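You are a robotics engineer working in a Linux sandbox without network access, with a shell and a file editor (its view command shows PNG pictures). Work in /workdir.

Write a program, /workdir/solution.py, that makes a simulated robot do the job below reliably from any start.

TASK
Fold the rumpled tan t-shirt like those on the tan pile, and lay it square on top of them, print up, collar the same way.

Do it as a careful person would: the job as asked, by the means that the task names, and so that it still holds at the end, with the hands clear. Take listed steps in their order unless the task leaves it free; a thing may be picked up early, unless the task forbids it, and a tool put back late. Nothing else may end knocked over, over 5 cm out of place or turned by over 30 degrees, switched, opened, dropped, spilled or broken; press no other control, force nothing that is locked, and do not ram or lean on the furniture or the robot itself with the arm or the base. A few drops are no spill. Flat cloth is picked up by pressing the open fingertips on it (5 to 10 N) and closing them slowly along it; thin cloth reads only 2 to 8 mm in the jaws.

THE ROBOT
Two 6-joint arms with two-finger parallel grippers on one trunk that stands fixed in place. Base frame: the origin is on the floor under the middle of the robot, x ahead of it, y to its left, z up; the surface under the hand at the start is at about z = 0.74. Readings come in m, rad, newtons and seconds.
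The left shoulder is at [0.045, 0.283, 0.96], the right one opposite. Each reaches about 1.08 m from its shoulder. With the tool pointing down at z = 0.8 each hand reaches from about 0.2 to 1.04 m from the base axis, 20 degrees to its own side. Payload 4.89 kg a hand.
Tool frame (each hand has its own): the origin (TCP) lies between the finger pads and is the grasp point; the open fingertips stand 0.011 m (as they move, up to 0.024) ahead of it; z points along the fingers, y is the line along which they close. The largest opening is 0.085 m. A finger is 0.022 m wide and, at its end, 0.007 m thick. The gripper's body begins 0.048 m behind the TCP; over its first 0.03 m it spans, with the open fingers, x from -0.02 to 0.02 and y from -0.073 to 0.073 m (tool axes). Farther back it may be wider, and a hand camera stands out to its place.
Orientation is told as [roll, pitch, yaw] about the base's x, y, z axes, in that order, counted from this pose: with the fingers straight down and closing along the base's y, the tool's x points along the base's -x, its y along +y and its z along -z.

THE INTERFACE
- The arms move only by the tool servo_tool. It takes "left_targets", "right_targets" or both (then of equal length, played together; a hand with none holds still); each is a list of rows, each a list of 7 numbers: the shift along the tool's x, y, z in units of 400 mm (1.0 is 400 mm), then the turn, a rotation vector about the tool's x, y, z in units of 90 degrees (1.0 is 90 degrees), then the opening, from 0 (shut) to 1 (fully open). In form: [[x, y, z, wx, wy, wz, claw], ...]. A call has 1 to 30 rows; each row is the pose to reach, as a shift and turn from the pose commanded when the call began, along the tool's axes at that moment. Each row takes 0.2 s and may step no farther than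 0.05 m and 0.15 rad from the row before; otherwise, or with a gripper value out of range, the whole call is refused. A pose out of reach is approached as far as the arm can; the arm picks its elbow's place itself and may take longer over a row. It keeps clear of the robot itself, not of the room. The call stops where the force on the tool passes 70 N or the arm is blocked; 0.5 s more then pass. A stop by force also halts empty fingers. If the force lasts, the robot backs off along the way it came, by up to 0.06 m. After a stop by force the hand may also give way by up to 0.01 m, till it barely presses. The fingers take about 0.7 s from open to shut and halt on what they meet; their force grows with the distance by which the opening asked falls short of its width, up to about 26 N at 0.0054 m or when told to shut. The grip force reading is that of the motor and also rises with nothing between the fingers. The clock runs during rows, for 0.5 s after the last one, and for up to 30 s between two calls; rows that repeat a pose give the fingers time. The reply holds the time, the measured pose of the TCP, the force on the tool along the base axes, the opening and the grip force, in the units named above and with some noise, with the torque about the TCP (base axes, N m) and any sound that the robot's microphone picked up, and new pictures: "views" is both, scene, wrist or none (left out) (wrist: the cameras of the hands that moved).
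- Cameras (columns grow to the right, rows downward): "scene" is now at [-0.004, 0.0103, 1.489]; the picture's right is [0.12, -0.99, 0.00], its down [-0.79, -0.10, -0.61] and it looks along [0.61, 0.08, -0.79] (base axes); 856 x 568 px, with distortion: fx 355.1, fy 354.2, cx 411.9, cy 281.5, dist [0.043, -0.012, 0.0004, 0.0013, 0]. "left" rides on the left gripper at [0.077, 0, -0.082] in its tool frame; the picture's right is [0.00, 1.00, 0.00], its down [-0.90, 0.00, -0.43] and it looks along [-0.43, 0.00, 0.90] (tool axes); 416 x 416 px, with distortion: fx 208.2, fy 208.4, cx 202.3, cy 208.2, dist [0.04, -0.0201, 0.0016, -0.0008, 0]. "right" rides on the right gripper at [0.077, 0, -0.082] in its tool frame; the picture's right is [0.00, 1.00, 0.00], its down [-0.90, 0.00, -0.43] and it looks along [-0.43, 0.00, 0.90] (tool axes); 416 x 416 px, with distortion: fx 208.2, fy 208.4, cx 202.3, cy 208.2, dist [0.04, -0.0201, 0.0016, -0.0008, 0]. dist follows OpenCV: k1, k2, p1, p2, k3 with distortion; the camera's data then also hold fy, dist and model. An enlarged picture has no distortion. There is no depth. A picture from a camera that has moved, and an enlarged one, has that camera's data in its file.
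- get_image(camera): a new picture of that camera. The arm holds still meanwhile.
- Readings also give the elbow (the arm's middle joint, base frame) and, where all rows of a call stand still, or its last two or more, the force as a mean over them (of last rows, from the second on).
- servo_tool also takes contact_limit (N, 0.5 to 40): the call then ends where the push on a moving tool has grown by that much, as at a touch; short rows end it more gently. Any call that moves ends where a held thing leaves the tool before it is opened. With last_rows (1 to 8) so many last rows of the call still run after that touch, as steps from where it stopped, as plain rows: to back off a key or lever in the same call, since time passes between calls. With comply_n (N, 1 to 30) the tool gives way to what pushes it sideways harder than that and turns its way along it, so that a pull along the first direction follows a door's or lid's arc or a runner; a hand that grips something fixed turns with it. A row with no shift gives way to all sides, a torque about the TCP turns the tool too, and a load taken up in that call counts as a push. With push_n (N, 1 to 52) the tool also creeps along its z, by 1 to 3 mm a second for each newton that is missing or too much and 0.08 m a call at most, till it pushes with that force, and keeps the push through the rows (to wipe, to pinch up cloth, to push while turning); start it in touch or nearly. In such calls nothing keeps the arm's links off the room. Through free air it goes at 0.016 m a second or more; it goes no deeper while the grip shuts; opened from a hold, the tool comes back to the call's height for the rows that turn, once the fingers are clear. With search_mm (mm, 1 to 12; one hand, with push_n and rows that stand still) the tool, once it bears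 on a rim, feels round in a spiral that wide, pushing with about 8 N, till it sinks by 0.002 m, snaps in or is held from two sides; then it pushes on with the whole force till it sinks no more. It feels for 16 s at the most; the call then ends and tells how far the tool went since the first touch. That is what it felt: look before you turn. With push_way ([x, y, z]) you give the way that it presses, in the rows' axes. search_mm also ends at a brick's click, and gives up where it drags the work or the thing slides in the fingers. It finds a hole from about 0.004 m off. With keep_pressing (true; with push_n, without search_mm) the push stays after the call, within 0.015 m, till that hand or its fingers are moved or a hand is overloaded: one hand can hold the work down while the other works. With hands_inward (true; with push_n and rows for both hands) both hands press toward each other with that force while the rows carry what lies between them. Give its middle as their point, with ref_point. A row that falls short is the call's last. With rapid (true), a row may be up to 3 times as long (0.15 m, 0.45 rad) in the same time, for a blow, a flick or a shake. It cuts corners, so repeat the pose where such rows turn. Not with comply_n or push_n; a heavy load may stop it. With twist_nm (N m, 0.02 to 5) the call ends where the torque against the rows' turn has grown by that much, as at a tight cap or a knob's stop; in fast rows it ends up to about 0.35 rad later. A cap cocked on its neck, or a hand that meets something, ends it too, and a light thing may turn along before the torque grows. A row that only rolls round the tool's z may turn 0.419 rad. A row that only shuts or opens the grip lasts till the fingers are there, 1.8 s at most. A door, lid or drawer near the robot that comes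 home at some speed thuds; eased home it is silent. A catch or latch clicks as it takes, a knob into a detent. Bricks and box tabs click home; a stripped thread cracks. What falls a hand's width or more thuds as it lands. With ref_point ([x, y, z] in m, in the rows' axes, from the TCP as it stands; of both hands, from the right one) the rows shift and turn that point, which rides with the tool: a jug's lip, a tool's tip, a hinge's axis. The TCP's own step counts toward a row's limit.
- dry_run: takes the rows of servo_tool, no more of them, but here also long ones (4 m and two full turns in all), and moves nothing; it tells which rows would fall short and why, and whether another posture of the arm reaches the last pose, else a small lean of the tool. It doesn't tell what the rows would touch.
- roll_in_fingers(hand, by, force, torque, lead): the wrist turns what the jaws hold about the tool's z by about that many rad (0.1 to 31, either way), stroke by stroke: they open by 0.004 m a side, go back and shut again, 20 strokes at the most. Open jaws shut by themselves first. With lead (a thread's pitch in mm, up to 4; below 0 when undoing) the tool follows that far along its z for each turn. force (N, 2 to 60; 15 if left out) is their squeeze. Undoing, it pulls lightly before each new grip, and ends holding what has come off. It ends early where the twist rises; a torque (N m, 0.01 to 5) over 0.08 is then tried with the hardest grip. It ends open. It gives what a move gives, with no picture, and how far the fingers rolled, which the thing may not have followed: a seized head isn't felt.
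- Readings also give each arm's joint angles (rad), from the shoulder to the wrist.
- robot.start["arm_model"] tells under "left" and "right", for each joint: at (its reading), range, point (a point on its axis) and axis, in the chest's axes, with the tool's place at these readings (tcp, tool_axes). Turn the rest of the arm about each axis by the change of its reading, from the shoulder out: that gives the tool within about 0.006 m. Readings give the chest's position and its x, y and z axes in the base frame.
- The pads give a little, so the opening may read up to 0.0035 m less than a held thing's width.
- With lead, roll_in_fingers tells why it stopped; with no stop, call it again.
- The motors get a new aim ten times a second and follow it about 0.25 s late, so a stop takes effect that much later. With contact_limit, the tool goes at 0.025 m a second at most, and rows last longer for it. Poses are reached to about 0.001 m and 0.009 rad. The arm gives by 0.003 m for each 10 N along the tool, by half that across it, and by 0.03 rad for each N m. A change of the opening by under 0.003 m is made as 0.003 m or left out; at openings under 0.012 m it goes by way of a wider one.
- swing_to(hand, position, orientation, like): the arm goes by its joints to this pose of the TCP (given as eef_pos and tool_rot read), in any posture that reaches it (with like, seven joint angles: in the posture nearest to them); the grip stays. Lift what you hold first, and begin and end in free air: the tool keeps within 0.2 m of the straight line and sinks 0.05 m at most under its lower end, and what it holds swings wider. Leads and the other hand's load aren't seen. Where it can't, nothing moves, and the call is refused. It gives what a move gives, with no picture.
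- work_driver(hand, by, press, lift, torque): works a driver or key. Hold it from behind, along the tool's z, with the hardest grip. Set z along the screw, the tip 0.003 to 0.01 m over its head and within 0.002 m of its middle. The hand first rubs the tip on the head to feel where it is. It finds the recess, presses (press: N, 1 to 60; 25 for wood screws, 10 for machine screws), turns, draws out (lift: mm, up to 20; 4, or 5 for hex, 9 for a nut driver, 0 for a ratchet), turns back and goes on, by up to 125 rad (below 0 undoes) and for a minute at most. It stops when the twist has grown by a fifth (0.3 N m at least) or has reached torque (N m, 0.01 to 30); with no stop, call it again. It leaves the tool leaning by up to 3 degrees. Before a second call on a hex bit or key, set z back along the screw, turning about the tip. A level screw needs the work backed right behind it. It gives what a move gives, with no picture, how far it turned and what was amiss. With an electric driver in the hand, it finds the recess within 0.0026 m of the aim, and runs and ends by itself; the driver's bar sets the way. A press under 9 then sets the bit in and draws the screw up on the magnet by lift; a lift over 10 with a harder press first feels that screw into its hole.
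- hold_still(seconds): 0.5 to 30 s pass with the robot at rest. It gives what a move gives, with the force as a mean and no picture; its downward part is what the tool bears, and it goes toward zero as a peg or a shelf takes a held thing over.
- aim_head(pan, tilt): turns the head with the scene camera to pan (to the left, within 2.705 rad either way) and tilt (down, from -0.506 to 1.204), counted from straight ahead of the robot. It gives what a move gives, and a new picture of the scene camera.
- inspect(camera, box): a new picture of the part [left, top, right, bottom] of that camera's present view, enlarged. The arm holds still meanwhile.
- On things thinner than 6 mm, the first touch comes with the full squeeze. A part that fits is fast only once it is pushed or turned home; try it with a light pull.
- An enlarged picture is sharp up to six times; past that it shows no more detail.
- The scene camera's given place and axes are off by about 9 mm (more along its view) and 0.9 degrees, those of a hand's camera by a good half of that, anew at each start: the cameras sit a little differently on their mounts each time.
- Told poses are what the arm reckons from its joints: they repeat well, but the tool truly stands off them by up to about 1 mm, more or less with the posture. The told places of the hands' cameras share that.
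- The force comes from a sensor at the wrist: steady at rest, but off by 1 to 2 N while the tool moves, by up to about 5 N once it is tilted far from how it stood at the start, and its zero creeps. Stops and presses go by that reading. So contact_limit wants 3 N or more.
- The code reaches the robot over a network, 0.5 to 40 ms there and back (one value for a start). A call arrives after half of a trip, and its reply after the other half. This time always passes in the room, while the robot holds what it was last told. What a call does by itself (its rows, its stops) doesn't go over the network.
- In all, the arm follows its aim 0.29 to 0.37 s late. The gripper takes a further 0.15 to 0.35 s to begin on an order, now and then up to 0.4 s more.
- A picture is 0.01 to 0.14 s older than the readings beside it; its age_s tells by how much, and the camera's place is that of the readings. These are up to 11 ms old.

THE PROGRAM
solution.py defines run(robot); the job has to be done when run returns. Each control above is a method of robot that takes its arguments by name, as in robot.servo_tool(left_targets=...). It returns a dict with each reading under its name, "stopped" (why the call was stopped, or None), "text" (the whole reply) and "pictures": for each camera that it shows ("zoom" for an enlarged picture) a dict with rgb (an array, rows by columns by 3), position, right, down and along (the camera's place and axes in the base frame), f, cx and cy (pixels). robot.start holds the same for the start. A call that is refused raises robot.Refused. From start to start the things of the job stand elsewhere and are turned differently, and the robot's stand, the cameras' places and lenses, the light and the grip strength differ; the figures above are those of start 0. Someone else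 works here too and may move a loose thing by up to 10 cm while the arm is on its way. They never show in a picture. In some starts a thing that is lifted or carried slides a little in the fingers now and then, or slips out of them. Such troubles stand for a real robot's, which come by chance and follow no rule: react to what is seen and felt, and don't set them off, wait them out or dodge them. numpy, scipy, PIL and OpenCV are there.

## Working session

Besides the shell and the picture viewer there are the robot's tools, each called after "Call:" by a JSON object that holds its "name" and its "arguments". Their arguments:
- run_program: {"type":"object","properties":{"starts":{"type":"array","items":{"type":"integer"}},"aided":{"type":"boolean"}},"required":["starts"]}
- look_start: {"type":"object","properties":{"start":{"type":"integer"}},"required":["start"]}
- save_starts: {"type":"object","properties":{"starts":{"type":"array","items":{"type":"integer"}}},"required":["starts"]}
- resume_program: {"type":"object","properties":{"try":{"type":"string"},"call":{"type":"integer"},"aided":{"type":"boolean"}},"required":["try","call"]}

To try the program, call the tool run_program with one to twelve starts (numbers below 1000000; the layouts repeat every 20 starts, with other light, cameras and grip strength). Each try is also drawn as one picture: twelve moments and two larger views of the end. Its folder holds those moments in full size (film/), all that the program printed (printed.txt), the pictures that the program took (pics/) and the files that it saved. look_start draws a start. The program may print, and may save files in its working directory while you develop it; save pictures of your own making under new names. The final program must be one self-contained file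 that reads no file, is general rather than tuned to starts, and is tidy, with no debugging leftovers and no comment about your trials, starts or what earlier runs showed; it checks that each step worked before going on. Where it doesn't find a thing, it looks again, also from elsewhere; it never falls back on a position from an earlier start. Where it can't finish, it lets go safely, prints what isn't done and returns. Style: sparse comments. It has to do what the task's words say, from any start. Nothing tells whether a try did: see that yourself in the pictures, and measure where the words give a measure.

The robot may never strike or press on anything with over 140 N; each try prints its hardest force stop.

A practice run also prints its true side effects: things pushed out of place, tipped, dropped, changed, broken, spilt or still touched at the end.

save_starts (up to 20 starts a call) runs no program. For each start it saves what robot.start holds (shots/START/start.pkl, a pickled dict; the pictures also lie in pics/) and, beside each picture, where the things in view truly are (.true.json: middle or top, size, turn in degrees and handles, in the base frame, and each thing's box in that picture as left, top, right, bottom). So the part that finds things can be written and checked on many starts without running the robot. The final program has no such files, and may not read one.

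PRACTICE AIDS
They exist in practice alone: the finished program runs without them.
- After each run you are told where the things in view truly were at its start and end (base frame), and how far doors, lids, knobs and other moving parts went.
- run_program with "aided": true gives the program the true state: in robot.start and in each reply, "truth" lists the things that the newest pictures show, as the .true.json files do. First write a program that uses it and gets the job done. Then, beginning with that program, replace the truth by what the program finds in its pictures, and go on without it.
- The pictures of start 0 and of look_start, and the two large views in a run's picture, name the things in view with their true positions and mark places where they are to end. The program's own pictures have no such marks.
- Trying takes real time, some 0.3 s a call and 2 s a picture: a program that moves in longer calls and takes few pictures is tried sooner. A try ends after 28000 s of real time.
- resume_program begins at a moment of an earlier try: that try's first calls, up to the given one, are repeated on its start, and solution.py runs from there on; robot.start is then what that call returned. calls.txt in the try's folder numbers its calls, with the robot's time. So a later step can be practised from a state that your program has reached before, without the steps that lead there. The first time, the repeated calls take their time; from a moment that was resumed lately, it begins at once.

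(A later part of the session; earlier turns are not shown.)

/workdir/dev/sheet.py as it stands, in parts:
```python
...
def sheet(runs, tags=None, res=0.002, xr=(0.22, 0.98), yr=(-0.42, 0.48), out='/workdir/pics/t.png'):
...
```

```bash
cd /workdir; cat dev/lib.py; cat dev/e4.py
```

```text
import time
import numpy as np
import cv2
from scipy.spatial.transform import Rotation as Rot

HANDS = ("left", "right")
DOWN = np.diag([-1.0, 1.0, -1.0])


def ori(yaw=0.0, pitch=0.0, roll=0.0):
    return Rot.from_euler("xyz", [roll, pitch, yaw]).as_matrix() @ DOWN


def rot(axis, a):
    axis = np.asarray(axis, float)
    return Rot.from_rotvec(axis / np.linalg.norm(axis) * a).as_matrix()


class Bot:
    def __init__(self, robot):
        self.robot = robot
        self.last = robot.start
        self.claw = {h: (1.0 if robot.start[h + "_opening"] > 0.08 else 0.0 if robot.start[h + "_opening"] < 0.015 else robot.start[h + "_opening"] / 0.085) for h in HANDS}
        self.t0 = time.time()

    def pos(self, h):
        return np.array(self.last[h + "_eef_pos"], float)

    def R(self, h):
        r, p, y = self.last[h + "_tool_rot"]
        return ori(y, p, r)

    def log(self, tag):
        s = self.last
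        with open("log.txt", "a") as f:
            print(f"[{tag}] t={s['time_s']:.1f} real={time.time()-self.t0:.0f} stop={(s['stopped'] or '')[:70]}", *[
                f"| {h[0]} p={s[h+'_eef_pos']} F={s[h+'_ft_force']} o={s[h+'_opening']} g={s[h+'_grip_force']}" for h in HANDS], file=f)
            t = truth(s)
            if t:
                print("     own", t["own_corners"], "neck", t["neck"], "top", t["top_z"], "open", t["lies_open"], file=f)

    def play(self, paths, **kw):
        n = len(next(iter(paths.values())))
        for a in range(0, n, 30):
            args = {}
            for h, path in paths.items():
                p0, R0 = self.pos(h), self.R(h)
                rows = []
                for p, R, c in path[a:a + 30]:
                    rows.append([*(R0.T @ (p - p0) / 0.4), *(Rot.from_matrix(R0.T @ R).as_rotvec() / (np.pi / 2)), c])
                args[h + "_targets"] = [[float(v) for v in r] for r in rows]
                self.claw[h] = rows[-1][6]
            self.last = self.robot.servo_tool(**args, **kw)
            if self.last["stopped"]:
                break
        return self.last

    def through(self, ways, step=0.045, turn=0.13, hold=0, **kw):
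        """ways: list of {hand: (p, R, claw)}; None keeps the value."""
        hands = [h for h in HANDS if any(h in w for w in ways)]
        now = {h: (self.pos(h), self.R(h), self.claw[h]) for h in hands}
        paths = {h: [] for h in hands}
        for w in ways:
            goal, n = {}, 1
            for h in hands:
                g = tuple(w.get(h, ())) + (None,) * 3
                goal[h] = tuple(now[h][i] if g[i] is None else g[i] for i in range(3))
                ang = Rot.from_matrix(now[h][1].T @ goal[h][1]).magnitude()
                n = max(n, int(np.ceil(np.linalg.norm(np.asarray(goal[h][0]) - now[h][0]) / w.get("step", step))), int(np.ceil(ang / turn)))
            n = max(n, w.get("rows", 1))
            for h in hands:
                (p0, R0, c0), (p1, R1, c1) = now[h], goal[h]
                rv = Rot.from_matrix(R0.T @ R1).as_rotvec()
                for k in range(1, n + 1):
                    t = k / n
                    paths[h].append((p0 + t * (np.asarray(p1) - p0), R0 @ Rot.from_rotvec(rv * t).as_matrix(), c0 + t * (c1 - c0)))
                now[h] = (np.asarray(p1, float), R1, c1)
        for h in hands:
            paths[h] += [paths[h][-1]] * hold
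        return self.play(paths, **kw)

    def go(self, left=None, right=None, rows=1, **kw):
        w = {h: g for h, g in (("left", left), ("right", right)) if g is not None}
        w["rows"] = rows
        return self.through([w], **kw)

    def snap(self, cam="scene"):
        return self.robot.get_image(camera=cam)["pictures"][cam]


def truth(r):
    for t in r.get("truth", []):
        if t["name"] == "tan t-shirt":
            return t


BASE = {"left": np.array([0.06, 0.42, 0.96]), "right": np.array([0.06, -0.42, 0.96])}
SIDE = {"left": 1.0, "right": -1.0}
UP = np.array([0.0, 0.0, 1.0])
TIP = 0.023


def stretch(h, tip, R):
    """Distance from shoulder to wrist for this fingertip pose."""
    w = tip - (0.242 + TIP) * R[:, 2] - BASE[h]
    r = max(np.hypot(w[0], w[1]), 0.14)
    a = np.arctan2(w[1], w[0]) + SIDE[h] * np.arcsin(0.134 / r)
    lateral = np.array([-np.sin(a), np.cos(a), 0.0])
    n = np.cross(R[:, 2], lateral)
    w = w - 0.1 * n / np.linalg.norm(n)
    return np.linalg.norm(w - (w @ lateral) * lateral)


def leaned(h, tip, R, limit=0.785, least=0.0):
    """R leaned away from the arm's base as far as the reach asks."""
    d = tip - BASE[h]
    axis = np.cross(d, UP)
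    best = None
    for a in np.arange(least, 1.9, 0.02):
        Q = rot(axis, a) @ R
        s = stretch(h, tip, Q)
        if s <= limit:
            return Q
        if best is None or s < best[0]:
            best = (s, Q)
    return best[1]


def tcp(tip, R):
    return np.asarray(tip) - TIP * R[:, 2]


def unit(a):
    return np.array([np.cos(a), np.sin(a), 0.0])


def V(*a):
    return np.array(a, float)


def slerp(A, B, t):
    return A @ Rot.from_rotvec(t * Rot.from_matrix(A.T @ B).as_rotvec()).as_matrix()


def plan(b, keys, limit=0.785):
    """keys: dicts hand -> (fingertip, orientation[, claw]), with an optional step."""
    hands = [h for h in HANDS if any(h in k for k in keys)]
    now = {h: (b.pos(h) + TIP * b.R(h)[:, 2], b.R(h), b.claw[h]) for h in hands}
    fine, cost = [{h: (b.pos(h), b.R(h), b.claw[h]) for h in hands}], [0.0]
    for key in keys:
        goal = {h: tuple(n if g is None else g for n, g in zip(now[h], tuple(key.get(h, ())) + (None,) * 3)) for h in hands}
        step = key.get("step", 0.045)
        n = 2 + int(max(np.linalg.norm(goal[h][0] - now[h][0]) for h in hands) / 0.03)
        for t in np.arange(1, n + 1) / n:
            w = {}
            for h in hands:
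                tip = now[h][0] + t * (goal[h][0] - now[h][0])
                Q = leaned(h, tip, slerp(now[h][1], goal[h][1], t), limit)
                w[h] = (tcp(tip, Q), Q, goal[h][2])
            cost.append(cost[-1] + 1e-6 + max(max(np.linalg.norm(w[h][0] - fine[-1][h][0]) / step, Rot.from_matrix(fine[-1][h][1].T @ w[h][1]).magnitude() / (0.13 if step < 0.05 else 0.4)) for h in hands))
            fine.append(w)
        now = goal
    rows = {h: [] for h in hands}
    n = int(np.ceil(cost[-1]))
    for x in np.arange(1, n + 1) / n * cost[-1]:
        i = min(np.searchsorted(cost, x), len(cost) - 1)
        t = (x - cost[i - 1]) / (cost[i] - cost[i - 1])
        for h in hands:
            (p0, R0, _), (p1, R1, c) = fine[i - 1][h], fine[i][h]
            rows[h].append((p0 + t * (p1 - p0), slerp(R0, R1, t), c))
    return rows


def move(b, keys, limit=0.785, **kw):
    return b.play(plan(b, keys, limit), **kw)


def tip_of(b, h):
    return b.pos(h) + TIP * b.R(h)[:, 2]


TABLE = 0.74


def at(p, z):
    return V(p[0], p[1], TABLE + z)


def pinch(b, spots, opening=0.04, force=8, depth=0.004, hover=0.07, regrip=False, tag=""):
    """spots: hand -> (xy, R)"""
    c = opening / 0.085
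    R = {}
    for h, (p, Q) in spots.items():
        for a in sorted(np.arange(-0.7, 0.71, 0.02), key=abs):
            R[h] = rot(Q[:, 1], a) @ Q
            if stretch(h, at(p, 0), R[h]) < 0.783:
                break
    lift = {h: 0.011 * abs(R[h][2, 0]) for h in spots}
    move(b, [{h: (at(s[0], hover), R[h], c) for h, s in spots.items()}], views="wrist")
    move(b, [{h: (at(s[0], 0.02),) for h, s in spots.items()}, {"step": 0.012, **{h: (at(s[0], depth + lift[h]),) for h, s in spots.items()}}])
    for k in range(4):
        b.go(**{h: () for h in spots}, rows=3, push_n=force)
        if all(b.last[h + "_ft_force"][2] > force - 2.5 for h in spots):
            break
    b.log(f"push{tag} {k}")
    b.play({h: [(b.pos(h), b.R(h), 0.0)] for h in spots}, push_n=force); b.log("shut" + tag)
    weak = [h for h in spots if b.last[h + "_grip_force"] < 14 and b.last[h + "_opening"] > 0.001]
    if regrip and weak:
        b.play({h: [(b.pos(h), b.R(h), x) for x in ((b.last[h + "_opening"] + regrip) / 0.085, 0.0)] for h in weak}); b.log("reshut")
    return R


def release(b, hands=HANDS, c=0.3, away=None):
    b.go(**{h: (None, None, c) for h in hands})
    keys = [{"step": 0.02, **{h: (tip_of(b, h) + away[h],) for h in hands}}] if away else []
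    keys.append({h: (tip_of(b, h) + (away[h] if away else 0) - 0.03 * b.R(h)[:, 2] + 0.06 * UP,) for h in hands})
    return keys


def shoot(b, tag, scene=True):
    import pickle
    pics = {k: dict(v) for k, v in b.last["pictures"].items()}
    if scene:
        r = b.robot.inspect(camera="scene", box=b.box)
        if "truth" in r:
            b.last["truth"] = r["truth"]
        pics["scene"] = dict(r["pictures"]["zoom"])
    b.log(tag)
    pickle.dump(pics, open(f"{'look' if scene else 'cal'}_{tag}.pkl", "wb"))
    return pics


def look(b, tag, keys=()):
    move(b, list(keys) + [{h: (np.array([0.5, 0.28 * SIDE[h], 1.13]), ori()) for h in HANDS}], views="wrist")
    return shoot(b, tag)


def view_box(pic):
    P = np.array([[x, y, 0.74] for x in (0.25, 0.98) for y in (-0.75, 0.5)]) - pic["position"]
    u = pic["cx"] + pic["f"] * (P @ pic["right"]) / (P @ pic["along"]); v = pic["cy"] + pic["f"] * (P @ pic["down"]) / (P @ pic["along"])
    return [int(max(u.min(), 0)), int(max(v.min(), 0)), int(min(u.max(), 855)), int(min(v.max(), 567))]


def pair(c, head, s, rel, tilt=0.0, step=0.045, splay=0.4):
    """Both hands, the left one to the left of the heading."""
    across = unit(head + np.pi / 2)
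    w = {"step": step}
    for h in HANDS:
        tip = c + SIDE[h] * s * across
        near = max(0.0, -SIDE[h] * across[0]) ** 2 * min(1.0, (tip[2] - TABLE) / 0.05) * (s < 0.2)
        w[h] = (tip, rot(V(0, 1, 0), -splay * near) @ rot(across, -tilt) @ ori(head + rel[h]))
    return w


def pairs(frames, rel, n=5, **kw):
    out = []
    for f0, f1 in zip(frames, frames[1:]):
        for t in np.arange(1, n + 1) / n:
            g = [np.asarray(x) + t * (np.asarray(y) - np.asarray(x)) for x, y in zip(f0[:4], f1[:4])]
            out.append(pair(g[0], float(g[1]), float(g[2]), rel, float(g[3]), *f1[4:], **kw))
    return out

def run(robot):
    b = Bot(robot)
    n = [0.5077, 0.6649, 0.5792, 0.5861, 0.5961, 0.5277, 0.6743, 0.5381, 0.6681, 0.5246].index(robot.start["left_eef_pos"][0])
    shake = n % 2
    tension = (0.0, 0.015, 0.03)[n % 3]
    g4 = ("across", "ridge", "across2")[(n // 2) % 3]
    high4 = (0.28, 0.16)[(n // 3) % 2]
    g5 = ("side", "ridge", "sidetilt", "side", "ridge", "sidetilt", "sidefix", "sidefix", "sidefix", "side")[n]
    low5 = n in (1, 3, 5, 7)
    regrip = (0.004, 0.0, 0.008)[n % 3]
    print(n, shake, tension, g4, high4, g5, low5, regrip)
    t = truth(robot.start)
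    b.box = view_box(robot.aim_head(pan=-0.12, tilt=0.92)["pictures"]["scene"])
    look(b, "0")
    move(b, [{"left": (V(0.62, 0.12, 1.0), ori(-1.3)), "right": (V(0.55, -0.25, 1.0), ori(1.3))}], views="wrist"); shoot(b, "a", False)
    move(b, [{"left": (V(0.62, 0.15, 1.05), ori(-2.7)), "right": (V(0.6, -0.5, 1.05), ori(2.2))}], views="wrist"); shoot(b, "b", False)
    move(b, [{"left": (V(0.66, 0.15, 0.98), ori(-0.5, 0.3)), "right": (V(0.6, -0.45, 1.0), ori(0, 0.3))}], views="wrist"); shoot(b, "c", False)
    neck = np.array(t["neck"]); a, c = np.array(t["own_corners"][2]), np.array(t["own_corners"][3])
    yaw = np.arctan2(-(c - a)[0], (c - a)[1]) - 0.045
    pk = dict(regrip=regrip)

    # G1
    c0 = neck - 0.035 * unit(yaw); rel = {"left": 0.5, "right": -0.5}
    w = pair(at(c0, 0), yaw, 0.13, rel)
    pinch(b, {h: w[h] for h in HANDS}, **pk, tag="1")
    H = np.radians(-58); e = unit(H); C1 = V(0.74, -0.20, 0); s = 0.122
    top = at(C1 - 0.60 * e, 0.68)
    move(b, pairs([(at(c0, 0.002), yaw, 0.13, 0), (at(c0, 0.08), yaw, s, 0.15), (V(0.58, 0.1, 1.1), -0.2, s, 0.4), (top, H, s, 0.5)], rel)); b.log("hang")
    if shake:
        move(b, pairs([(top, H, s, 0.5)] + [(top + d * e, H, s, 0.5, 0.1) for d in (0.1, 0, 0.1, 0)], rel, n=1), rapid=True); b.log("shake")
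    move(b, pairs([(top, H, s, 0.5), (at(C1 - 0.57 * e, 0.62), H, s, 0.5), (at(C1 - 0.06 * e, 0.06), H, s, 0.4), (at(C1, 0.014), H, s, 0.2)], rel)); b.log("laid")
    look(b, "1", release(b))

    # G2
    t = truth(b.last); O = at(t["neck"], 0) + 0.017 * e; f = unit(H + np.pi / 2)
    sh = O - 0.062 * e + 0.13 * f; hem = at(t["own_corners"][0], 0) + 0.014 * e - 0.02 * f
    pinch(b, {"left": (hem, ori(H)), "right": (sh, ori(H))}, opening=0.035, **pk, tag="2")
    XC, Y0 = 0.50, -0.362
    L = 0.606 + tension
    def line(x, z, skew, step=0.045):
        return {"left": (V(x - skew, Y0 + 0.062 + L * np.cos(np.arcsin(skew / L)), TABLE + z), ori(-np.pi / 2)), "right": (V(x, Y0 + 0.062, TABLE + z), ori(-np.pi / 2)), "step": step}
    d = (hem - sh) / np.linalg.norm(hem - sh); mid = (hem + sh) / 2
    move(b, [{"left": (at(mid + d * L / 2, 0.12),), "right": (at(mid - d * L / 2, 0.12),)}, line(0.78, 0.42, 0.12), line(0.87, 0.52, 0.078)], views="scene"); b.log("hang2")
    k1 = line(XC - 0.125, 0.016, 0.075, 0.03); k1["left"] = (k1["left"][0] + V(0.01, 0, 0.025), k1["left"][1])
    yh = k1["left"][0][1] - tension
    move(b, [line(0.85, 0.46, 0.078), line(XC - 0.06, 0.06, 0.078), k1]); b.log("laid2")
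    move(b, [{"left": (V(XC - 0.14, yh, TABLE + 0.06),), "step": 0.025}, {"left": (V(XC - 0.068, yh, TABLE + 0.02),), "step": 0.025}])
    look(b, "2", release(b))

    # G3
    t = truth(b.last); own = np.array(t["own_corners"]); xc = t["neck"][0]; O = at(t["neck"], 0) + V(0, -0.017, 0)
    g = {"left": own[1] + V(-0.02, -0.016, 0), "right": own[2] + V(-0.026, 0.0, 0)}
    pinch(b, {"left": (g["left"], ori(-np.pi / 2)), "right": (g["right"], ori(0))}, opening=0.035, **pk, tag="3")
    flat = {"left": V(XC + 0.20, O[1] + 0.662, 0), "right": V(xc + 0.315, O[1] + 0.21, 0)}
    end = {"left": V(XC + 0.068, O[1] + 0.662, 0), "right": V(xc - 0.022, O[1] + 0.21, 0)}
    keys = []
    for a in np.linspace(0, np.pi, 10)[1:]:
        keys.append({"step": 0.035, **{h: (at((flat[h] + end[h]) / 2 + (flat[h] - end[h]) / 2 * np.cos(a), 0.02 * a / np.pi + 0.8 * np.linalg.norm(flat[h] - end[h]) / 2 * np.sin(a)),) for h in HANDS}})
    move(b, keys); b.log("fold3")
    look(b, "3", release(b))

    # G4
    t = truth(b.last); own = np.array(t["own_corners"]); H = -np.pi / 2; e = unit(H); O = at(t["neck"], 0) + 0.017 * e
    yhem = own[:2, 1].mean()
    if g4 == "ridge":
        rel = {"left": 0.0, "right": 0.0}; c = O - 0.07 * e; s = 0.118; op = 0.04; s2 = s - 0.01; veff = 0.08
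    else:
        rel = {"left": np.pi / 2, "right": np.pi / 2}; op = 0.06 if g4 == "across" else 0.045; c = O - (0.085 - op / 2) * e; s = s2 = 0.122; veff = 0.08
    w = pair(at(c, 0), H, s, rel)
    pinch(b, {h: w[h] for h in HANDS}, opening=op, depth=0.006, **pk, tag="4")
    d = V(XC, yhem - (veff - 0.045), 0)
    move(b, pairs([(at(c, 0.004), H, s, 0), (at(c - 0.08 * e, 0.11), H, s2, 0), (at((c + d) / 2, high4), H, s2, 0.1), (at(d + 0.1 * e, 0.12), H, s2, 0.15), (at(d, 0.025), H, s2, 0.1, 0.03)], rel, splay=0.45)); b.log("half")
    look(b, "4", release(b, c=0.2, away={h: -0.04 * e for h in HANDS}) + [{"right": (V(0.42, 0.05, 0.92), ori())}])

    # G5
    H = np.pi / 2; e = unit(H); c = V(XC, yhem - 0.045, 0); rel = {"left": 0.0, "right": 0.0}
    s, op, force = {"side": (0.125, 0.06, 10), "sidetilt": (0.125, 0.06, 10), "sidefix": (0.125, 0.06, 10), "ridge": (0.105, 0.06, 16)}[g5]
    w = pair(at(c, 0), H, s, rel)
    if g5 in ("sidetilt", "sidefix"):
        w = {h: (w[h][0], rot(e, -0.15 * SIDE[h]) @ w[h][1]) for h in HANDS}
    if g5 == "sidefix":
        cc = op / 0.085
        move(b, [{h: (at(w[h][0], 0.08), w[h][1], cc) for h in HANDS}], views="wrist")
        move(b, [{h: (at(w[h][0], 0.012),) for h in HANDS}])
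        b.go(left=(), right=(), rows=8, push_n=force); b.log("push5")
        b.play({h: [(b.pos(h) - SIDE[h] * unit(H + np.pi / 2) * 0.02 * k / 3, b.R(h), (cc * 2 / 3, cc / 3, 0)[k - 1]) for k in (1, 2, 3)] for h in HANDS}, push_n=force); b.log("shut5")
        s -= 0.02
    else:
        pinch(b, {h: w[h] for h in HANDS}, opening=op, force=force, depth=0.012, **pk, tag="5")
    s2 = 0.10 if g5 != "ridge" else 0.09
    P = V(0.516, -0.563, 0); fin = P + V(0.186 - 0.095, 0, 0)
    if low5:
        fr = [(at(c, 0.005), H, s, 0), (at(c, 0.06), H, s2, 0.1), (V(0.55, 0.2, 0.95), 0.8, s2, 0.2), (V(0.52, -0.1, 1.0), 0, s2, 0.0), (V(0.40, -0.50, 1.03), -0.2, s2, -0.1), (V(0.40, -0.563, 0.99), 0, s2, -0.1), (at(fin, 0.065), 0, s2, 0.3, 0.03)]
    else:
        fr = [(at(c, 0.005), H, s, 0), (at(c - 0.03 * e, 0.08), H, s2, 0.1), (V(0.52, 0.1, 1.05), 1.0, s2, 0.2), (V(0.47, -0.2, 1.10), 0, s2, 0.0), (V(0.32, -0.563, 1.10), 0, s2, -0.35), (V(0.335, -0.563, 1.05), 0, s2, -0.3), (at(fin - V(0.05, 0, 0), 0.10), 0, s2, 0.2), (at(fin, 0.065), 0, s2, 0.3, 0.03)]
    move(b, pairs(fr[:4], rel), views="scene"); b.log("hang5")
    keys = pairs(fr[3:], rel)
    for i, k in enumerate(keys):
        k["left"] = (k["left"][0], rot(V(1, 0, 0), -0.5 * min(1, (i + 1) / 4)) @ k["left"][1])
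    move(b, keys[:5], limit=0.8, views="scene"); b.log("over5")
    move(b, keys[5:], limit=0.8, views="both"); b.log("laid5")
    look(b, "5", release(b, c=0.4))
```

```bash
cd /workdir; cat dev/kin.py dev/fake.py dev/sheet.py dev/viz.py dev/t_see.py; ls runs runs/005_start0; ls pics | head -50
```

```text
from lib import *
def links(h, p, R):
    w5 = p - 0.242 * R[:, 2]; w = w5 - BASE[h]
    r = max(np.hypot(w[0], w[1]), 0.14)
    a = np.arctan2(w[1], w[0]) + SIDE[h] * np.arcsin(0.134 / r)
    lat = np.array([-np.sin(a), np.cos(a), 0.0]); d = unit(a)
    n = np.cross(R[:, 2], lat); n /= np.linalg.norm(n)
    w4 = w5 - 0.1 * n; q = w4 - BASE[h]; x, z = q @ d, q[2]; D = min(np.hypot(x, z), 0.8169)
    al = np.arctan2(z, x) + np.arccos((0.425**2 + D*D - 0.392**2) / (2*0.425*D))
    e = BASE[h] + 0.425 * (np.cos(al) * d + np.sin(al) * UP); inn = -SIDE[h] * lat
    caps = [(BASE[h] + .137*inn, e + .137*inn, .06), (e + .17*inn, e - .03*inn, .062), (e + .007*inn, w4 - .127*inn, .045), (w4 - .17*inn, w4, .045), (w4 - .05*n, w5, .045), (w5 - .05*R[:,2], p - .06*R[:,2], .045),
            (p - .07*R[:,2] + .05*R[:,1], p - .07*R[:,2] - .05*R[:,1], .025), (p - .082*R[:,2] + .077*R[:,0], p - .082*R[:,2], .022)]
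    q6 = np.arctan2(-R[:,0] @ np.cross(n, R[:,2]), -R[:,0] @ n)
    return caps, np.hypot(x, z), q6, np.arccos(R[:,2] @ lat)
def clear(A, B):
    t = np.linspace(0, 1, 10)[:, None]; best = (9, 0, 0)
    for i, (a, b, r) in enumerate(A):
        for j, (c, d, s) in enumerate(B):
            best = min(best, (np.linalg.norm((a + t*(b-a))[:, None] - (c + t*(d-c))[None], axis=-1).min() - r - s, i, j))
    return best
def check(rows, every=3):
    n = len(rows['left'])
    for k in list(range(0, n, every)) + [n-1]:
        L = {h: links(h, *rows[h][k][:2]) for h in HANDS}
        c = clear(L['left'][0], L['right'][0])
        print(k, *[f"{h[0]} {rows[h][k][0].round(2)} lean {np.degrees(np.arccos(-rows[h][k][1][2,2])):.0f} st {L[h][1]:.3f} q6 {L[h][2]:.2f} q5 {L[h][3]:.2f}|" for h in HANDS], f"clear {c[0]:.3f} {c[1:]}")
import sys, pickle, json, os, numpy as np, importlib.util
sys.path.insert(0, '/workdir/dev')
from scipy.spatial.transform import Rotation as Rot
import kin
class Fake:
    Refused = RuntimeError
    def __init__(self, n):
        self.start = pickle.load(open(f'/workdir/shots/{n}/start.pkl', 'rb'))
        self.start['truth'] = json.load(open(f'/workdir/shots/{n}/pics/000_scene.true.json'))['things']
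        self.s = dict(self.start); self.n = 0
        self.P = {h: (np.array(self.s[h+'_eef_pos']), kin.ori()) for h in kin.HANDS}
    def servo_tool(self, **k):
        self.n += 1; rows = {}
        for h in kin.HANDS:
            t = k.get(h + '_targets')
            if t:
                p, R = self.P[h]; rows[h] = [(p + R @ np.array(r[:3]) * .4, R @ Rot.from_rotvec(np.array(r[3:6]) * np.pi / 2).as_matrix()) for r in t]
                m = 3 if k.get('rapid') else 1
                for a, b in zip([(p, R)] + rows[h], rows[h]):
                    if np.linalg.norm(a[0]-b[0]) > .05*m or Rot.from_matrix(a[1].T @ b[1]).magnitude() > .15*m: print('  STEP', self.n, h, np.linalg.norm(a[0]-b[0]), Rot.from_matrix(a[1].T @ b[1]).magnitude())
                n = len(t)
        worst = (9,); st = q6 = 0
        for i in range(n):
            for h in rows: self.P[h] = rows[h][i]
            L = {h: kin.links(h, *self.P[h]) for h in kin.HANDS}
            worst = min(worst, kin.clear(L['left'][0], L['right'][0]) + (i,)); st = max(st, *[L[h][1] for h in L]); q6 = max(q6, *[abs(L[h][2]) for h in L])
        if worst[0] < 0.04 or st > 0.80 or q6 > 2.9: print(f'  call {self.n} clear {worst[0]:.3f} {worst[1:]} stretch {st:.3f} q6 {q6:.2f}', *[self.P[h][0].round(2) for h in kin.HANDS])
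        self.s = dict(self.s); self.s['time_s'] += n * .2 + .5
        for h in kin.HANDS:
            p, R = self.P[h]
            self.s[h+'_ft_force'] = [0, 0, k.get('push_n', 0)]
            self.s[h+'_eef_pos'] = list(p); self.s[h+'_tool_rot'] = list(Rot.from_matrix(R @ kin.DOWN).as_euler('xyz'))
        return self.s
    def aim_head(self, **k): return self.s
    def inspect(self, **k):
        self.k = getattr(self, 'k', -1) + 1
        own = [None, [[0.555, 0.35, 0.743], [0.268, 0.216, 0.724], [0.56, -0.147, 0.741], [0.761, 0.058, 0.745]], [[.44,.31,.74],[.735,.29,.74],[.85,-.16,.74],[.56,-.16,.74]], [[.44,.31,.74],[.55,.31,.74],[.45,-.16,.74],[.56,-.16,.74]]]
        neck = [None, [.749,-.211,.74], [.5,-.345,.74], [.5,-.345,.74], [.5,.34,.76]]
        if self.k == 0: return {'pictures': {'zoom': {}}, 'truth': self.start['truth']}
        return {'pictures': {'zoom': {}}, 'truth': [{'name': 'tan t-shirt', 'own_corners': own[min(self.k, 3)], 'neck': neck[min(self.k, 4)], 'top_z': 0, 'lies_open': 0}]}
if __name__ == '__main__':
    spec = importlib.util.spec_from_file_location('sol', '/workdir/solution.py'); m = importlib.util.module_from_spec(spec); spec.loader.exec_module(m)
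    os.makedirs('/tmp/fake', exist_ok=True); os.chdir('/tmp/fake')
    for n in sys.argv[1:]:
        print('start', n); f = Fake(int(n)); m.run(f); print('  time', round(f.s['time_s']), 'calls', f.n)
import sys, glob; sys.path.insert(0, '/workdir/dev')
from viz import *
import os
def sheet(runs, tags=None, res=0.002, xr=(0.22, 0.98), yr=(-0.42, 0.48), out='/workdir/pics/t.png'):
    rows = []
    for d in runs:
        fs = sorted(glob.glob(d + '/look_*.pkl')) if tags is None else [f'{d}/look_{t}.pkl' for t in tags]
        ims = []
        for f in fs:
            if not os.path.exists(f): continue
            p = pickle.load(open(f, 'rb')); im = top(p.get('scene', p), 0.745, xr, yr, res, grid=res < 0.0015); cv2.putText(im, d.split('/')[-1] + ' ' + f.split('look_')[1][:-4], (30, im.shape[0]-6), 0, .5, (255,255,255)); ims.append(im)
        if ims: rows.append(np.hstack(ims))
    w = max(r.shape[1] for r in rows)
    cv2.imwrite(out, np.vstack([np.pad(r, ((0,0),(0,w-r.shape[1]),(0,0))) for r in rows]))
if __name__ == '__main__':
    sheet(sorted(glob.glob('/workdir/runs/' + sys.argv[1] + '*')), res=float(sys.argv[2]) if len(sys.argv) > 2 else 0.002)
import numpy as np, cv2, pickle, json
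def project(p, P):
    d = np.asarray(P, float) - np.asarray(p['position'])
    z = d @ np.asarray(p['along']); x = d @ np.asarray(p['right']) / z; y = d @ np.asarray(p['down']) / z
    k = p.get('dist'); k = np.zeros(5) if k is None else k
    r2 = x*x + y*y; s = 1 + k[0]*r2 + k[1]*r2*r2 + k[4]*r2**3
    u = x*s + 2*k[2]*x*y + k[3]*(r2 + 2*x*x); v = y*s + k[2]*(r2 + 2*y*y) + 2*k[3]*x*y
    u = p['cx'] + p['f']*u; v = p['cy'] + p.get('fy', p['f'])*v
    bad = (z < 0.01) | (r2 > 3)
    return np.where(bad, -1e4, u), np.where(bad, -1e4, v)
def top(p, z=0.74, xr=(0.15, 1.1), yr=(-0.9, 0.65), res=0.0015, grid=True):
    xs = np.arange(xr[1], xr[0], -res); ys = np.arange(yr[1], yr[0], -res)
    X, Y = np.meshgrid(xs, ys, indexing='ij')
    u, v = project(p, np.stack([X, Y, np.full_like(X, z)], -1))
    im = cv2.remap(np.ascontiguousarray(p['rgb'][..., ::-1]), u.astype('f4'), v.astype('f4'), cv2.INTER_CUBIC)
    if grid:
        for x in np.arange(np.ceil(xr[0]*10)/10, xr[1], .1):
            r = int(round((xr[1]-x)/res)); cv2.putText(im, f'{x:.1f}', (2, r-2), 0, .4, (0,255,255))
            for y in np.arange(np.ceil(yr[0]*10)/10, yr[1], .1):
                c = int(round((yr[1]-y)/res)); cv2.drawMarker(im, (c, r), (0,255,255), 0, 5)
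        for y in np.arange(np.ceil(yr[0]*10)/10, yr[1], .1):
            c = int(round((yr[1]-y)/res)); cv2.putText(im, f'{y:.1f}', (c-10, 12), 0, .4, (0,255,255))
    return im
def load(path):
    p = json.load(open(path[:-4] + '.json')); p['rgb'] = cv2.imread(path)[..., ::-1].copy(); return p
import sys, pickle, re, time, glob
exec(open('/workdir/dev/p_base.py').read() + open('/workdir/dev/p_see.py').read())
def ld(d, f): return pickle.load(open(f'{d}/{f}.pkl', 'rb'))
def owns(d):
    L=open(d+'/log.txt').read().split('\n'); out={}
    for a,b in zip(L,L[1:]):
        m=re.match(r'\[(\d)\]',a)
        if m and 'own' in b: out[m.group(1)]=np.array(re.findall(r'\[([-\d.]+), ([-\d.]+), ([-\d.]+)\]',b),float)
    return out
def mark(im,p,col=(0,0,255),t=1): cv2.drawMarker(im,tuple(map(int,to_px(np.asarray(p)[:2]).round())),col,t,9)
if __name__ == '__main__':
    rows = []
    for k in (0, 1, 2, 3, 4, 8, 13, 15, 16, 17):
        d = f'/workdir/runs/005_start{k}'; t0 = time.time()
        P = [ld(d, f) for f in ('look_0', 'cal_a', 'cal_b', 'cal_c')]
        views = [View('scene', P[0]['scene'], np.zeros(6))] + [View(h, p[h], np.zeros(6)) for p in P for h in HANDS]
        M = fit_mounts(views); pickle.dump(M, open(d + '/mounts.pkl', 'wb')); T = Table(views[0]); own = owns(d); row = []
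        print(k, f'{time.time()-t0:.1f}s table {T.near:.3f} {T.far:.3f} {T.left:.3f} {T.right:.3f}', end=' | ')
        for tag in '012':
            p = ld(d, 'look_' + tag); vs = [View(c, p[c], M[c]) for c in CAMERAS]
            m = T.cloth(vs); im = vs[0].plan(0.003)[0][..., ::-1].copy()
            ps = patches(m); S = max((Shape(q) for q in ps), key=lambda s: s.middle[1])
            for q in ps:
                im[q & ~grown(q, -0.0016)] = (0, 255, 0)
            c = S.collar()
            if c:
                mark(im, c.xy(.079, 0), (255, 0, 0), 0); mark(im, c.xy(-.079, 0), (255, 0, 0), 0)
                print(f'{c.misfit*1000:.1f} span {c.span:.3f} neck', (np.array(c.uv(own[tag][4][:2])) * 1000).round(), end=' | ')
            else: print('none', end=' | ')
            for o in own[tag]: mark(im, o)
            row.append(im[130:640, 130:760])
        print({c: np.round(l, 2) for c, l in T.levels.items()}['scene'])
        rows.append(np.hstack(row))
    cv2.imwrite('/workdir/pics/t.png', cv2.resize(np.vstack([rows[i] for i in (0, 2, 4, 8)]), None, fx=.9, fy=.9, interpolation=cv2.INTER_AREA))
runs:
002_start0
003_start0
003_start3
003_start4
004_start0
004_start1
004_start2
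004_start3
004_start4
005_start0
005_start1
005_start13
005_start15
005_start16
005_start17
005_start2
005_start3
005_start4
005_start8

runs/005_start0:
cal_a.pkl
cal_b.pkl
cal_c.pkl
calls.txt
film
film.png
log.txt
look_0.pkl
look_1.pkl
look_2.pkl
look_3.pkl
look_4.pkl
look_5.pkl
mount.npy
mounts.pkl
pics
printed.txt
solution.py
m0.png
m1.png
m2.png
m3.png
m4.png
t.png
t2.png
```

View /workdir/start0/pics/000_scene.png

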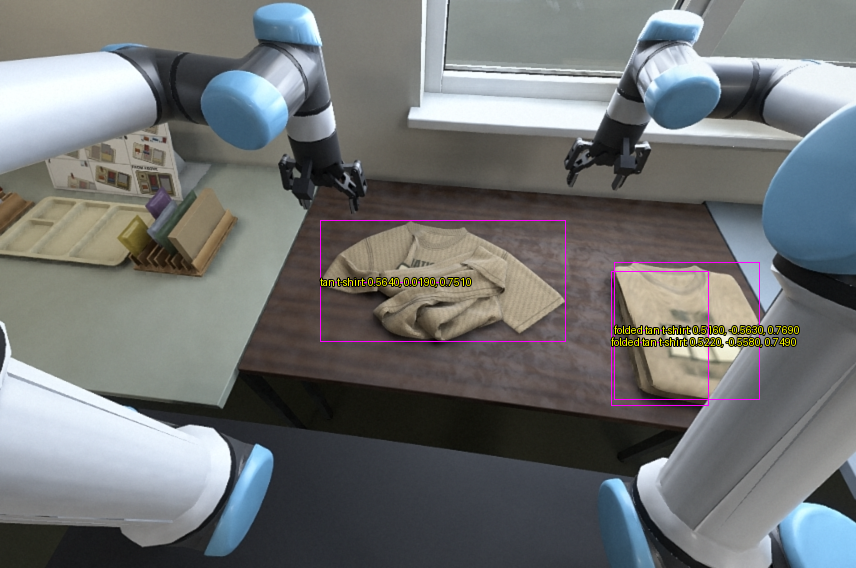

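```bash
cd /workdir; python -c "
import sys; sys.path.insert(0,'dev')
from sheet import *
sheet([f'runs/005_start{k}' for k in (0,1,2,3,4)], tags='1234', res=0.002, xr=(0.22,0.98), yr=(-0.42,0.48))
"; cat runs/005_start0/log.txt | cut -c1-260 | head -70
```

```text
[0] t=3.2 real=8 stop= | l p=[0.5002, 0.2801, 1.1525] F=[-0.6, 0.3, -0.5] o=0.0853 g=0.0 | r p=[0.5, -0.2802, 1.1526] F=[-0.7, 0.0, -0.4] o=0.0853 g=0.1
     own [[0.628, -0.031, 0.764], [0.432, 0.141, 0.764], [0.579, -0.287, 0.741], [0.553, 0.323, 0.741]] neck [0.775, 0.041, 0.742] top 0.795 open 0.46
[a] t=6.2 real=14 stop= | l p=[0.6197, 0.1205, 1.0233] F=[-0.5, 0.3, 0.2] o=0.0853 g=0.0 | r p=[0.5494, -0.2501, 1.0235] F=[0.0, 0.2, -0.5] o=0.0853 g=0.0
     own [[0.628, -0.031, 0.764], [0.432, 0.141, 0.764], [0.579, -0.287, 0.741], [0.553, 0.323, 0.741]] neck [0.775, 0.041, 0.742] top 0.795 open 0.46
[b] t=9.1 real=20 stop= | l p=[0.6199, 0.1503, 1.0726] F=[-0.1, -0.3, -0.4] o=0.0853 g=0.2 | r p=[0.6006, -0.4999, 1.0731] F=[-0.3, 0.9, -0.4] o=0.0853 g=0.0
     own [[0.628, -0.031, 0.764], [0.432, 0.141, 0.764], [0.579, -0.287, 0.741], [0.553, 0.323, 0.741]] neck [0.775, 0.041, 0.742] top 0.795 open 0.46
[c] t=13.4 real=29 stop= | l p=[0.6663, 0.1473, 1.0019] F=[-0.7, -0.1, 0.1] o=0.0853 g=0.0 | r p=[0.607, -0.4496, 1.0214] F=[0.1, -0.1, -0.3] o=0.0853 g=0.2
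     own [[0.628, -0.031, 0.764], [0.432, 0.141, 0.764], [0.579, -0.287, 0.741], [0.553, 0.323, 0.741]] neck [0.775, 0.041, 0.742] top 0.795 open 0.46
[push1 0] t=20.6 real=77 stop= | l p=[0.7408, 0.1707, 0.7646] F=[-1.3, 0.4, 9.9] o=0.0403 g=1.4 | r p=[0.7402, -0.0884, 0.7648] F=[-1.6, -1.1, 9.4] o=0.0403 g=1.5
     own [[0.628, -0.031, 0.764], [0.432, 0.141, 0.764], [0.579, -0.287, 0.741], [0.553, 0.323, 0.741]] neck [0.775, 0.041, 0.742] top 0.795 open 0.46
[shut1] t=26.3 real=267 stop= | l p=[0.7414, 0.1707, 0.7665] F=[0.8, -2.1, 7.4] o=0.0035 g=25.4 | r p=[0.7404, -0.0878, 0.7667] F=[-1.2, 1.8, 9.8] o=0.0041 g=9.0
     own [[0.63, -0.025, 0.763], [0.431, 0.14, 0.763], [0.6, -0.279, 0.741], [0.574, 0.32, 0.741]] neck [0.759, 0.04, 0.742] top 0.795 open 0.44
[reshut] t=28.9 real=327 stop= | l p=[0.7414, 0.1707, 0.7665] F=[0.2, -1.6, 7.6] o=0.0035 g=25.4 | r p=[0.7397, -0.0872, 0.7677] F=[0.0, 1.1, 0.5] o=0.0032 g=25.2
     own [[0.631, -0.025, 0.763], [0.431, 0.14, 0.763], [0.602, -0.279, 0.741], [0.574, 0.32, 0.741]] neck [0.758, 0.044, 0.742] top 0.795 open 0.44
[hang] t=34.4 real=469 stop= | l p=[0.5195, 0.3833, 1.436] F=[0.4, -0.2, 0.0] o=0.0035 g=25.5 | r p=[0.3027, 0.2446, 1.4279] F=[-0.6, 0.8, 1.3] o=0.0029 g=25.2
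     own [[0.54, 0.402, 0.772], [0.308, 0.234, 0.777], [0.363, 0.264, 1.192], [0.541, 0.383, 1.181]] neck [0.437, 0.293, 1.414] top 1.437 open 0.09
[laid] t=39.8 real=574 stop= | l p=[0.8357, -0.1323, 0.7759] F=[0.2, 0.9, 0.3] o=0.0035 g=26.1 | r p=[0.6349, -0.2603, 0.7769] F=[-0.9, 0.7, 0.1] o=0.0029 g=26.1
     own [[0.594, 0.368, 0.744], [0.287, 0.214, 0.742], [0.559, -0.094, 0.741], [0.74, 0.024, 0.741]] neck [0.75, -0.213, 0.742] top 0.781 open 0.59
[1] t=45.2 real=609 stop= | l p=[0.4974, 0.2786, 1.1525] F=[-0.3, 0.3, -0.1] o=0.0255 g=0.0 | r p=[0.4999, -0.2792, 1.1529] F=[-0.7, 0.1, -0.5] o=0.0261 g=0.1
     own [[0.594, 0.368, 0.744], [0.287, 0.214, 0.742], [0.559, -0.094, 0.741], [0.74, 0.024, 0.741]] neck [0.75, -0.213, 0.742] top 0.781 open 0.6
[push2 0] t=51.0 real=641 stop= | l p=[0.5848, 0.3457, 0.7671] F=[0.5, 0.3, 5.8] o=0.0348 g=0.9 | r p=[0.8374, -0.1067, 0.7664] F=[-0.5, 0.4, 7.4] o=0.0357 g=0.9
     own [[0.594, 0.368, 0.743], [0.287, 0.214, 0.742], [0.559, -0.094, 0.741], [0.74, 0.024, 0.741]] neck [0.75, -0.213, 0.742] top 0.78 open 0.6
[shut2] t=56.8 real=734 stop= | l p=[0.5847, 0.3451, 0.7679] F=[0.1, -0.3, 7.9] o=0.0064 g=4.7 | r p=[0.8371, -0.1068, 0.7676] F=[-1.9, -0.1, 7.5] o=0.0061 g=9.2
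     own [[0.581, 0.358, 0.741], [0.287, 0.214, 0.742], [0.559, -0.094, 0.741], [0.742, 0.024, 0.741]] neck [0.759, -0.208, 0.742] top 0.779 open 0.6
[reshut] t=64.1 real=835 stop= | l p=[0.5843, 0.3451, 0.7692] F=[0.1, -0.1, 0.5] o=0.0041 g=7.7 | r p=[0.8369, -0.107, 0.7686] F=[-0.3, 0.4, 1.1] o=0.0049 g=25.9
     own [[0.579, 0.358, 0.742], [0.287, 0.214, 0.742], [0.559, -0.094, 0.741], [0.742, 0.025, 0.741]] neck [0.759, -0.209, 0.742] top 0.779 open 0.6
[hang2] t=67.8 real=891 stop= | l p=[0.7832, 0.2995, 1.2792] F=[0.5, -2.9, -0.5] o=0.0041 g=7.5 | r p=[0.8581, -0.303, 1.2757] F=[-1.0, 4.0, -0.9] o=0.0049 g=25.5
     own [[0.792, 0.313, 1.252], [0.826, 0.264, 0.805], [0.912, -0.26, 0.763], [0.889, -0.17, 1.117]] neck [0.875, -0.351, 1.127] top 1.277 open 0.13
[laid2] t=72.2 real=954 stop= | l p=[0.3125, 0.3021, 0.8028] F=[0.7, -2.7, 0.3] o=0.0041 g=7.5 | r p=[0.3768, -0.3024, 0.7771] F=[-0.1, 3.4, -0.2] o=0.0049 g=26.1
     own [[0.315, 0.316, 0.775], [0.675, 0.292, 0.741], [0.841, -0.226, 0.747], [0.512, -0.157, 0.748]] neck [0.49, -0.346, 0.742] top 0.8 open 0.81
[2] t=79.3 real=1031 stop= | l p=[0.4994, 0.2802, 1.1536] F=[-0.3, 0.3, -0.6] o=0.0261 g=0.1 | r p=[0.5002, -0.281, 1.1525] F=[0.4, 0.4, -0.2] o=0.0255 g=0.1
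     own [[0.435, 0.297, 0.75], [0.672, 0.291, 0.741], [0.841, -0.226, 0.747], [0.513, -0.161, 0.747]] neck [0.491, -0.348, 0.742] top 0.773 open 0.76
[push3 0] t=85.3 real=1058 stop= | l p=[0.6517, 0.2752, 0.767] F=[0.1, 0.4, 6.6] o=0.0351 g=1.0 | r p=[0.8162, -0.2251, 0.7651] F=[-1.0, 0.6, 9.5] o=0.0357 g=1.1
     own [[0.435, 0.297, 0.75], [0.672, 0.291, 0.741], [0.841, -0.226, 0.746], [0.513, -0.161, 0.747]] neck [0.491, -0.348, 0.742] top 0.773 open 0.76
[shut3] t=91.0 real=1162 stop= | l p=[0.6525, 0.2752, 0.7683] F=[1.3, -0.1, 6.6] o=0.0055 g=2.7 | r p=[0.8166, -0.2249, 0.7667] F=[0.5, 1.6, 8.6] o=0.0035 g=10.0
     own [[0.445, 0.297, 0.75], [0.659, 0.291, 0.741], [0.837, -0.228, 0.752], [0.514, -0.16, 0.748]] neck [0.49, -0.347, 0.742] top 0.773 open 0.74
[reshut] t=102.6 real=1311 stop= | l p=[0.6525, 0.275, 0.7694] F=[0.2, 0.2, 0.3] o=0.0023 g=12.4 | r p=[0.8167, -0.2248, 0.7672] F=[0.1, 0.5, 0.9] o=0.0032 g=22.7
     own [[0.449, 0.296, 0.75], [0.664, 0.29, 0.741], [0.836, -0.227, 0.755], [0.514, -0.16, 0.748]] neck [0.49, -0.347, 0.742] top 0.773 open 0.74
[fold3] t=106.3 real=1359 stop= | l p=[0.5664, 0.2976, 0.7791] F=[0.4, -0.1, 0.2] o=0.0023 g=12.9 | r p=[0.4683, -0.1551, 0.7784] F=[0.2, 0.7, 0.4] o=0.0032 g=23.3
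     own [[0.485, 0.321, 0.75], [0.656, 0.307, 0.751], [0.488, -0.157, 0.766], [0.531, -0.138, 0.745]] neck [0.498, -0.321, 0.742] top 0.78 open 0.51
[3] t=111.5 real=1394 stop= | l p=[0.5007, 0.2798, 1.1525] F=[0.0, 0.0, -0.5] o=0.0255 g=0.0 | r p=[0.4999, -0.2804, 1.1525] F=[-0.1, 0.8, -0.2] o=0.0261 g=0.0
     own [[0.485, 0.321, 0.75], [0.662, 0.307, 0.751], [0.489, -0.157, 0.772], [0.531, -0.136, 0.745]] neck [0.498, -0.321, 0.742] top 0.78 open 0.51
[push4 1] t=119.4 real=1437 stop= | l p=[0.6196, -0.284, 0.7594] F=[-2.8, 1.5, 9.1] o=0.0615 g=3.1 | r p=[0.3763, -0.2827, 0.7632] F=[-0.5, 0.4, 6.5] o=0.0609 g=1.2
     own [[0.485, 0.321, 0.75], [0.662, 0.307, 0.751], [0.489, -0.157, 0.772], [0.531, -0.136, 0.745]] neck [0.498, -0.321, 0.742] top 0.78 open 0.51
[shut4] t=125.1 real=1514 stop= | l p=[0.6205, -0.283, 0.7649] F=[-1.3, 5.0, 8.7] o=0.0 g=20.5 | r p=[0.3769, -0.2828, 0.7685] F=[0.3, -0.8, 8.5] o=0.0043 g=8.0
     own [[0.474, 0.305, 0.75], [0.654, 0.292, 0.751], [0.486, -0.173, 0.773], [0.528, -0.152, 0.745]] neck [0.484, -0.329, 0.742] top 0.78 open 0.51
[reshut] t=127.7 real=1544 stop= | l p=[0.6205, -0.283, 0.7649] F=[-1.7, 5.2, 9.2] o=0.0 g=20.2 | r p=[0.3763, -0.2825, 0.7701] F=[-0.4, 0.0, 0.9] o=0.0035 g=16.8
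     own [[0.474, 0.305, 0.75], [0.654, 0.292, 0.751], [0.486, -0.173, 0.773], [0.528, -0.152, 0.745]] neck [0.483, -0.328, 0.743] top 0.78 open 0.51
[half] t=133.0 real=1616 stop= | l p=[0.6208, 0.2808, 0.7832] F=[0.5, -0.1, 0.2] o=0.0 g=20.4 | r p=[0.3754, 0.2805, 0.7832] F=[-0.6, 0.5, 0.0] o=0.0035 g=16.7
     own [[0.495, 0.333, 0.75], [0.671, 0.289, 0.751], [0.481, 0.142, 0.746], [0.482, 0.104, 0.779]] neck [0.338, 0.178, 0.772] top 0.803 open 0.31
[4] t=139.2 real=1660 stop= | l p=[0.5004, 0.2789, 1.1531] F=[0.5, 0.1, 0.0] o=0.0168 g=0.0 | r p=[0.4997, -0.2804, 1.1519] F=[-0.8, 0.8, -0.5] o=0.0177 g=0.0
     own [[0.497, 0.334, 0.75], [0.672, 0.289, 0.751], [0.481, 0.141, 0.745], [0.483, 0.102, 0.778]] neck [0.337, 0.173, 0.758] top 0.802 open 0.31
[push5 2] t=148.1 real=1715 stop= | l p=[0.3754, 0.2681, 0.7653] F=[1.1, 0.6, 7.8] o=0.0609 g=1.8 | r p=[0.6251, 0.2694, 0.7631] F=[-1.4, -1.3, 9.6] o=0.0609 g=3.1
     own [[0.497, 0.335, 0.749], [0.669, 0.289, 0.749], [0.481, 0.142, 0.746], [0.482, 0.104, 0.779]] neck [0.338, 0.174, 0.757] top 0.803 open 0.31
[shut5] t=151.4 real=1756 stop= | l p=[0.3763, 0.268, 0.7682] F=[2.6, 0.5, 8.7] o=0.0052 g=17.1 | r p=[0.6244, 0.2703, 0.7684] F=[-4.9, 0.6, 10.6] o=0.0052 g=16.8
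     own [[0.496, 0.326, 0.748], [0.641, 0.289, 0.75], [0.478, 0.148, 0.747], [0.477, 0.114, 0.78]] neck [0.336, 0.177, 0.76] top 0.804 open 0.29
[hang5] t=156.1 real=1832 stop= | l p=[0.4706, -0.1008, 1.1171] F=[0.2, 0.6, -0.9] o=0.0049 g=16.0 | r p=[0.469, -0.3005, 1.1173] F=[0.2, 0.3, -0.7] o=0.0052 g=16.2
     own [[0.562, -0.324, 0.816], [0.488, -0.318, 1.097], [0.455, -0.185, 0.957], [0.402, -0.178, 0.957]] neck [0.463, -0.051, 1.047] top 1.125 open 0.13
[over5] t=159.6 real=1866 stop= | l p=[0.3281, -0.4516, 1.1195] F=[0.5, 0.0, 0.4] o=0.0049 g=15.4 | r p=[0.3272, -0.6623, 1.1209] F=[0.5, 0.3, -0.8] o=0.0052 g=16.0
     own [[0.371, -0.69, 0.811], [0.338, -0.679, 1.096], [0.303, -0.545, 0.969], [0.247, -0.53, 0.969]] neck [0.32, -0.408, 1.048] top 1.129 open 0.13
[laid5] t=163.2 real=1909 stop= | l p=[0.5995, -0.4536, 0.8241] F=[0.3, 0.7, 1.6] o=0.0049 g=15.2 | r p=[0.5998, -0.6621, 0.8265] F=[-1.3, 1.0, 0.4] o=0.0052 g=16.5
     own [[0.424, -0.684, 0.781], [0.621, -0.68, 0.812], [0.471, -0.556, 0.795], [0.434, -0.535, 0.836]] neck [0.521, -0.422, 0.777] top 0.845 open 0.23
[5] t=169.4 real=1943 stop= | l p=[0.5001, 0.2788, 1.1554] F=[0.4, 0.1, -0.1] o=0.0339 g=0.1 | r p=[0.4995, -0.2793, 1.1522] F=[0.2, -0.1, 0.0] o=0.0339 g=0.0
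     own [[0.424, -0.684, 0.781], [0.626, -0.696, 0.796], [0.469, -0.555, 0.795], [0.432, -0.534, 0.835]] neck [0.51, -0.413, 0.763] top 0.843 open 0.24
```

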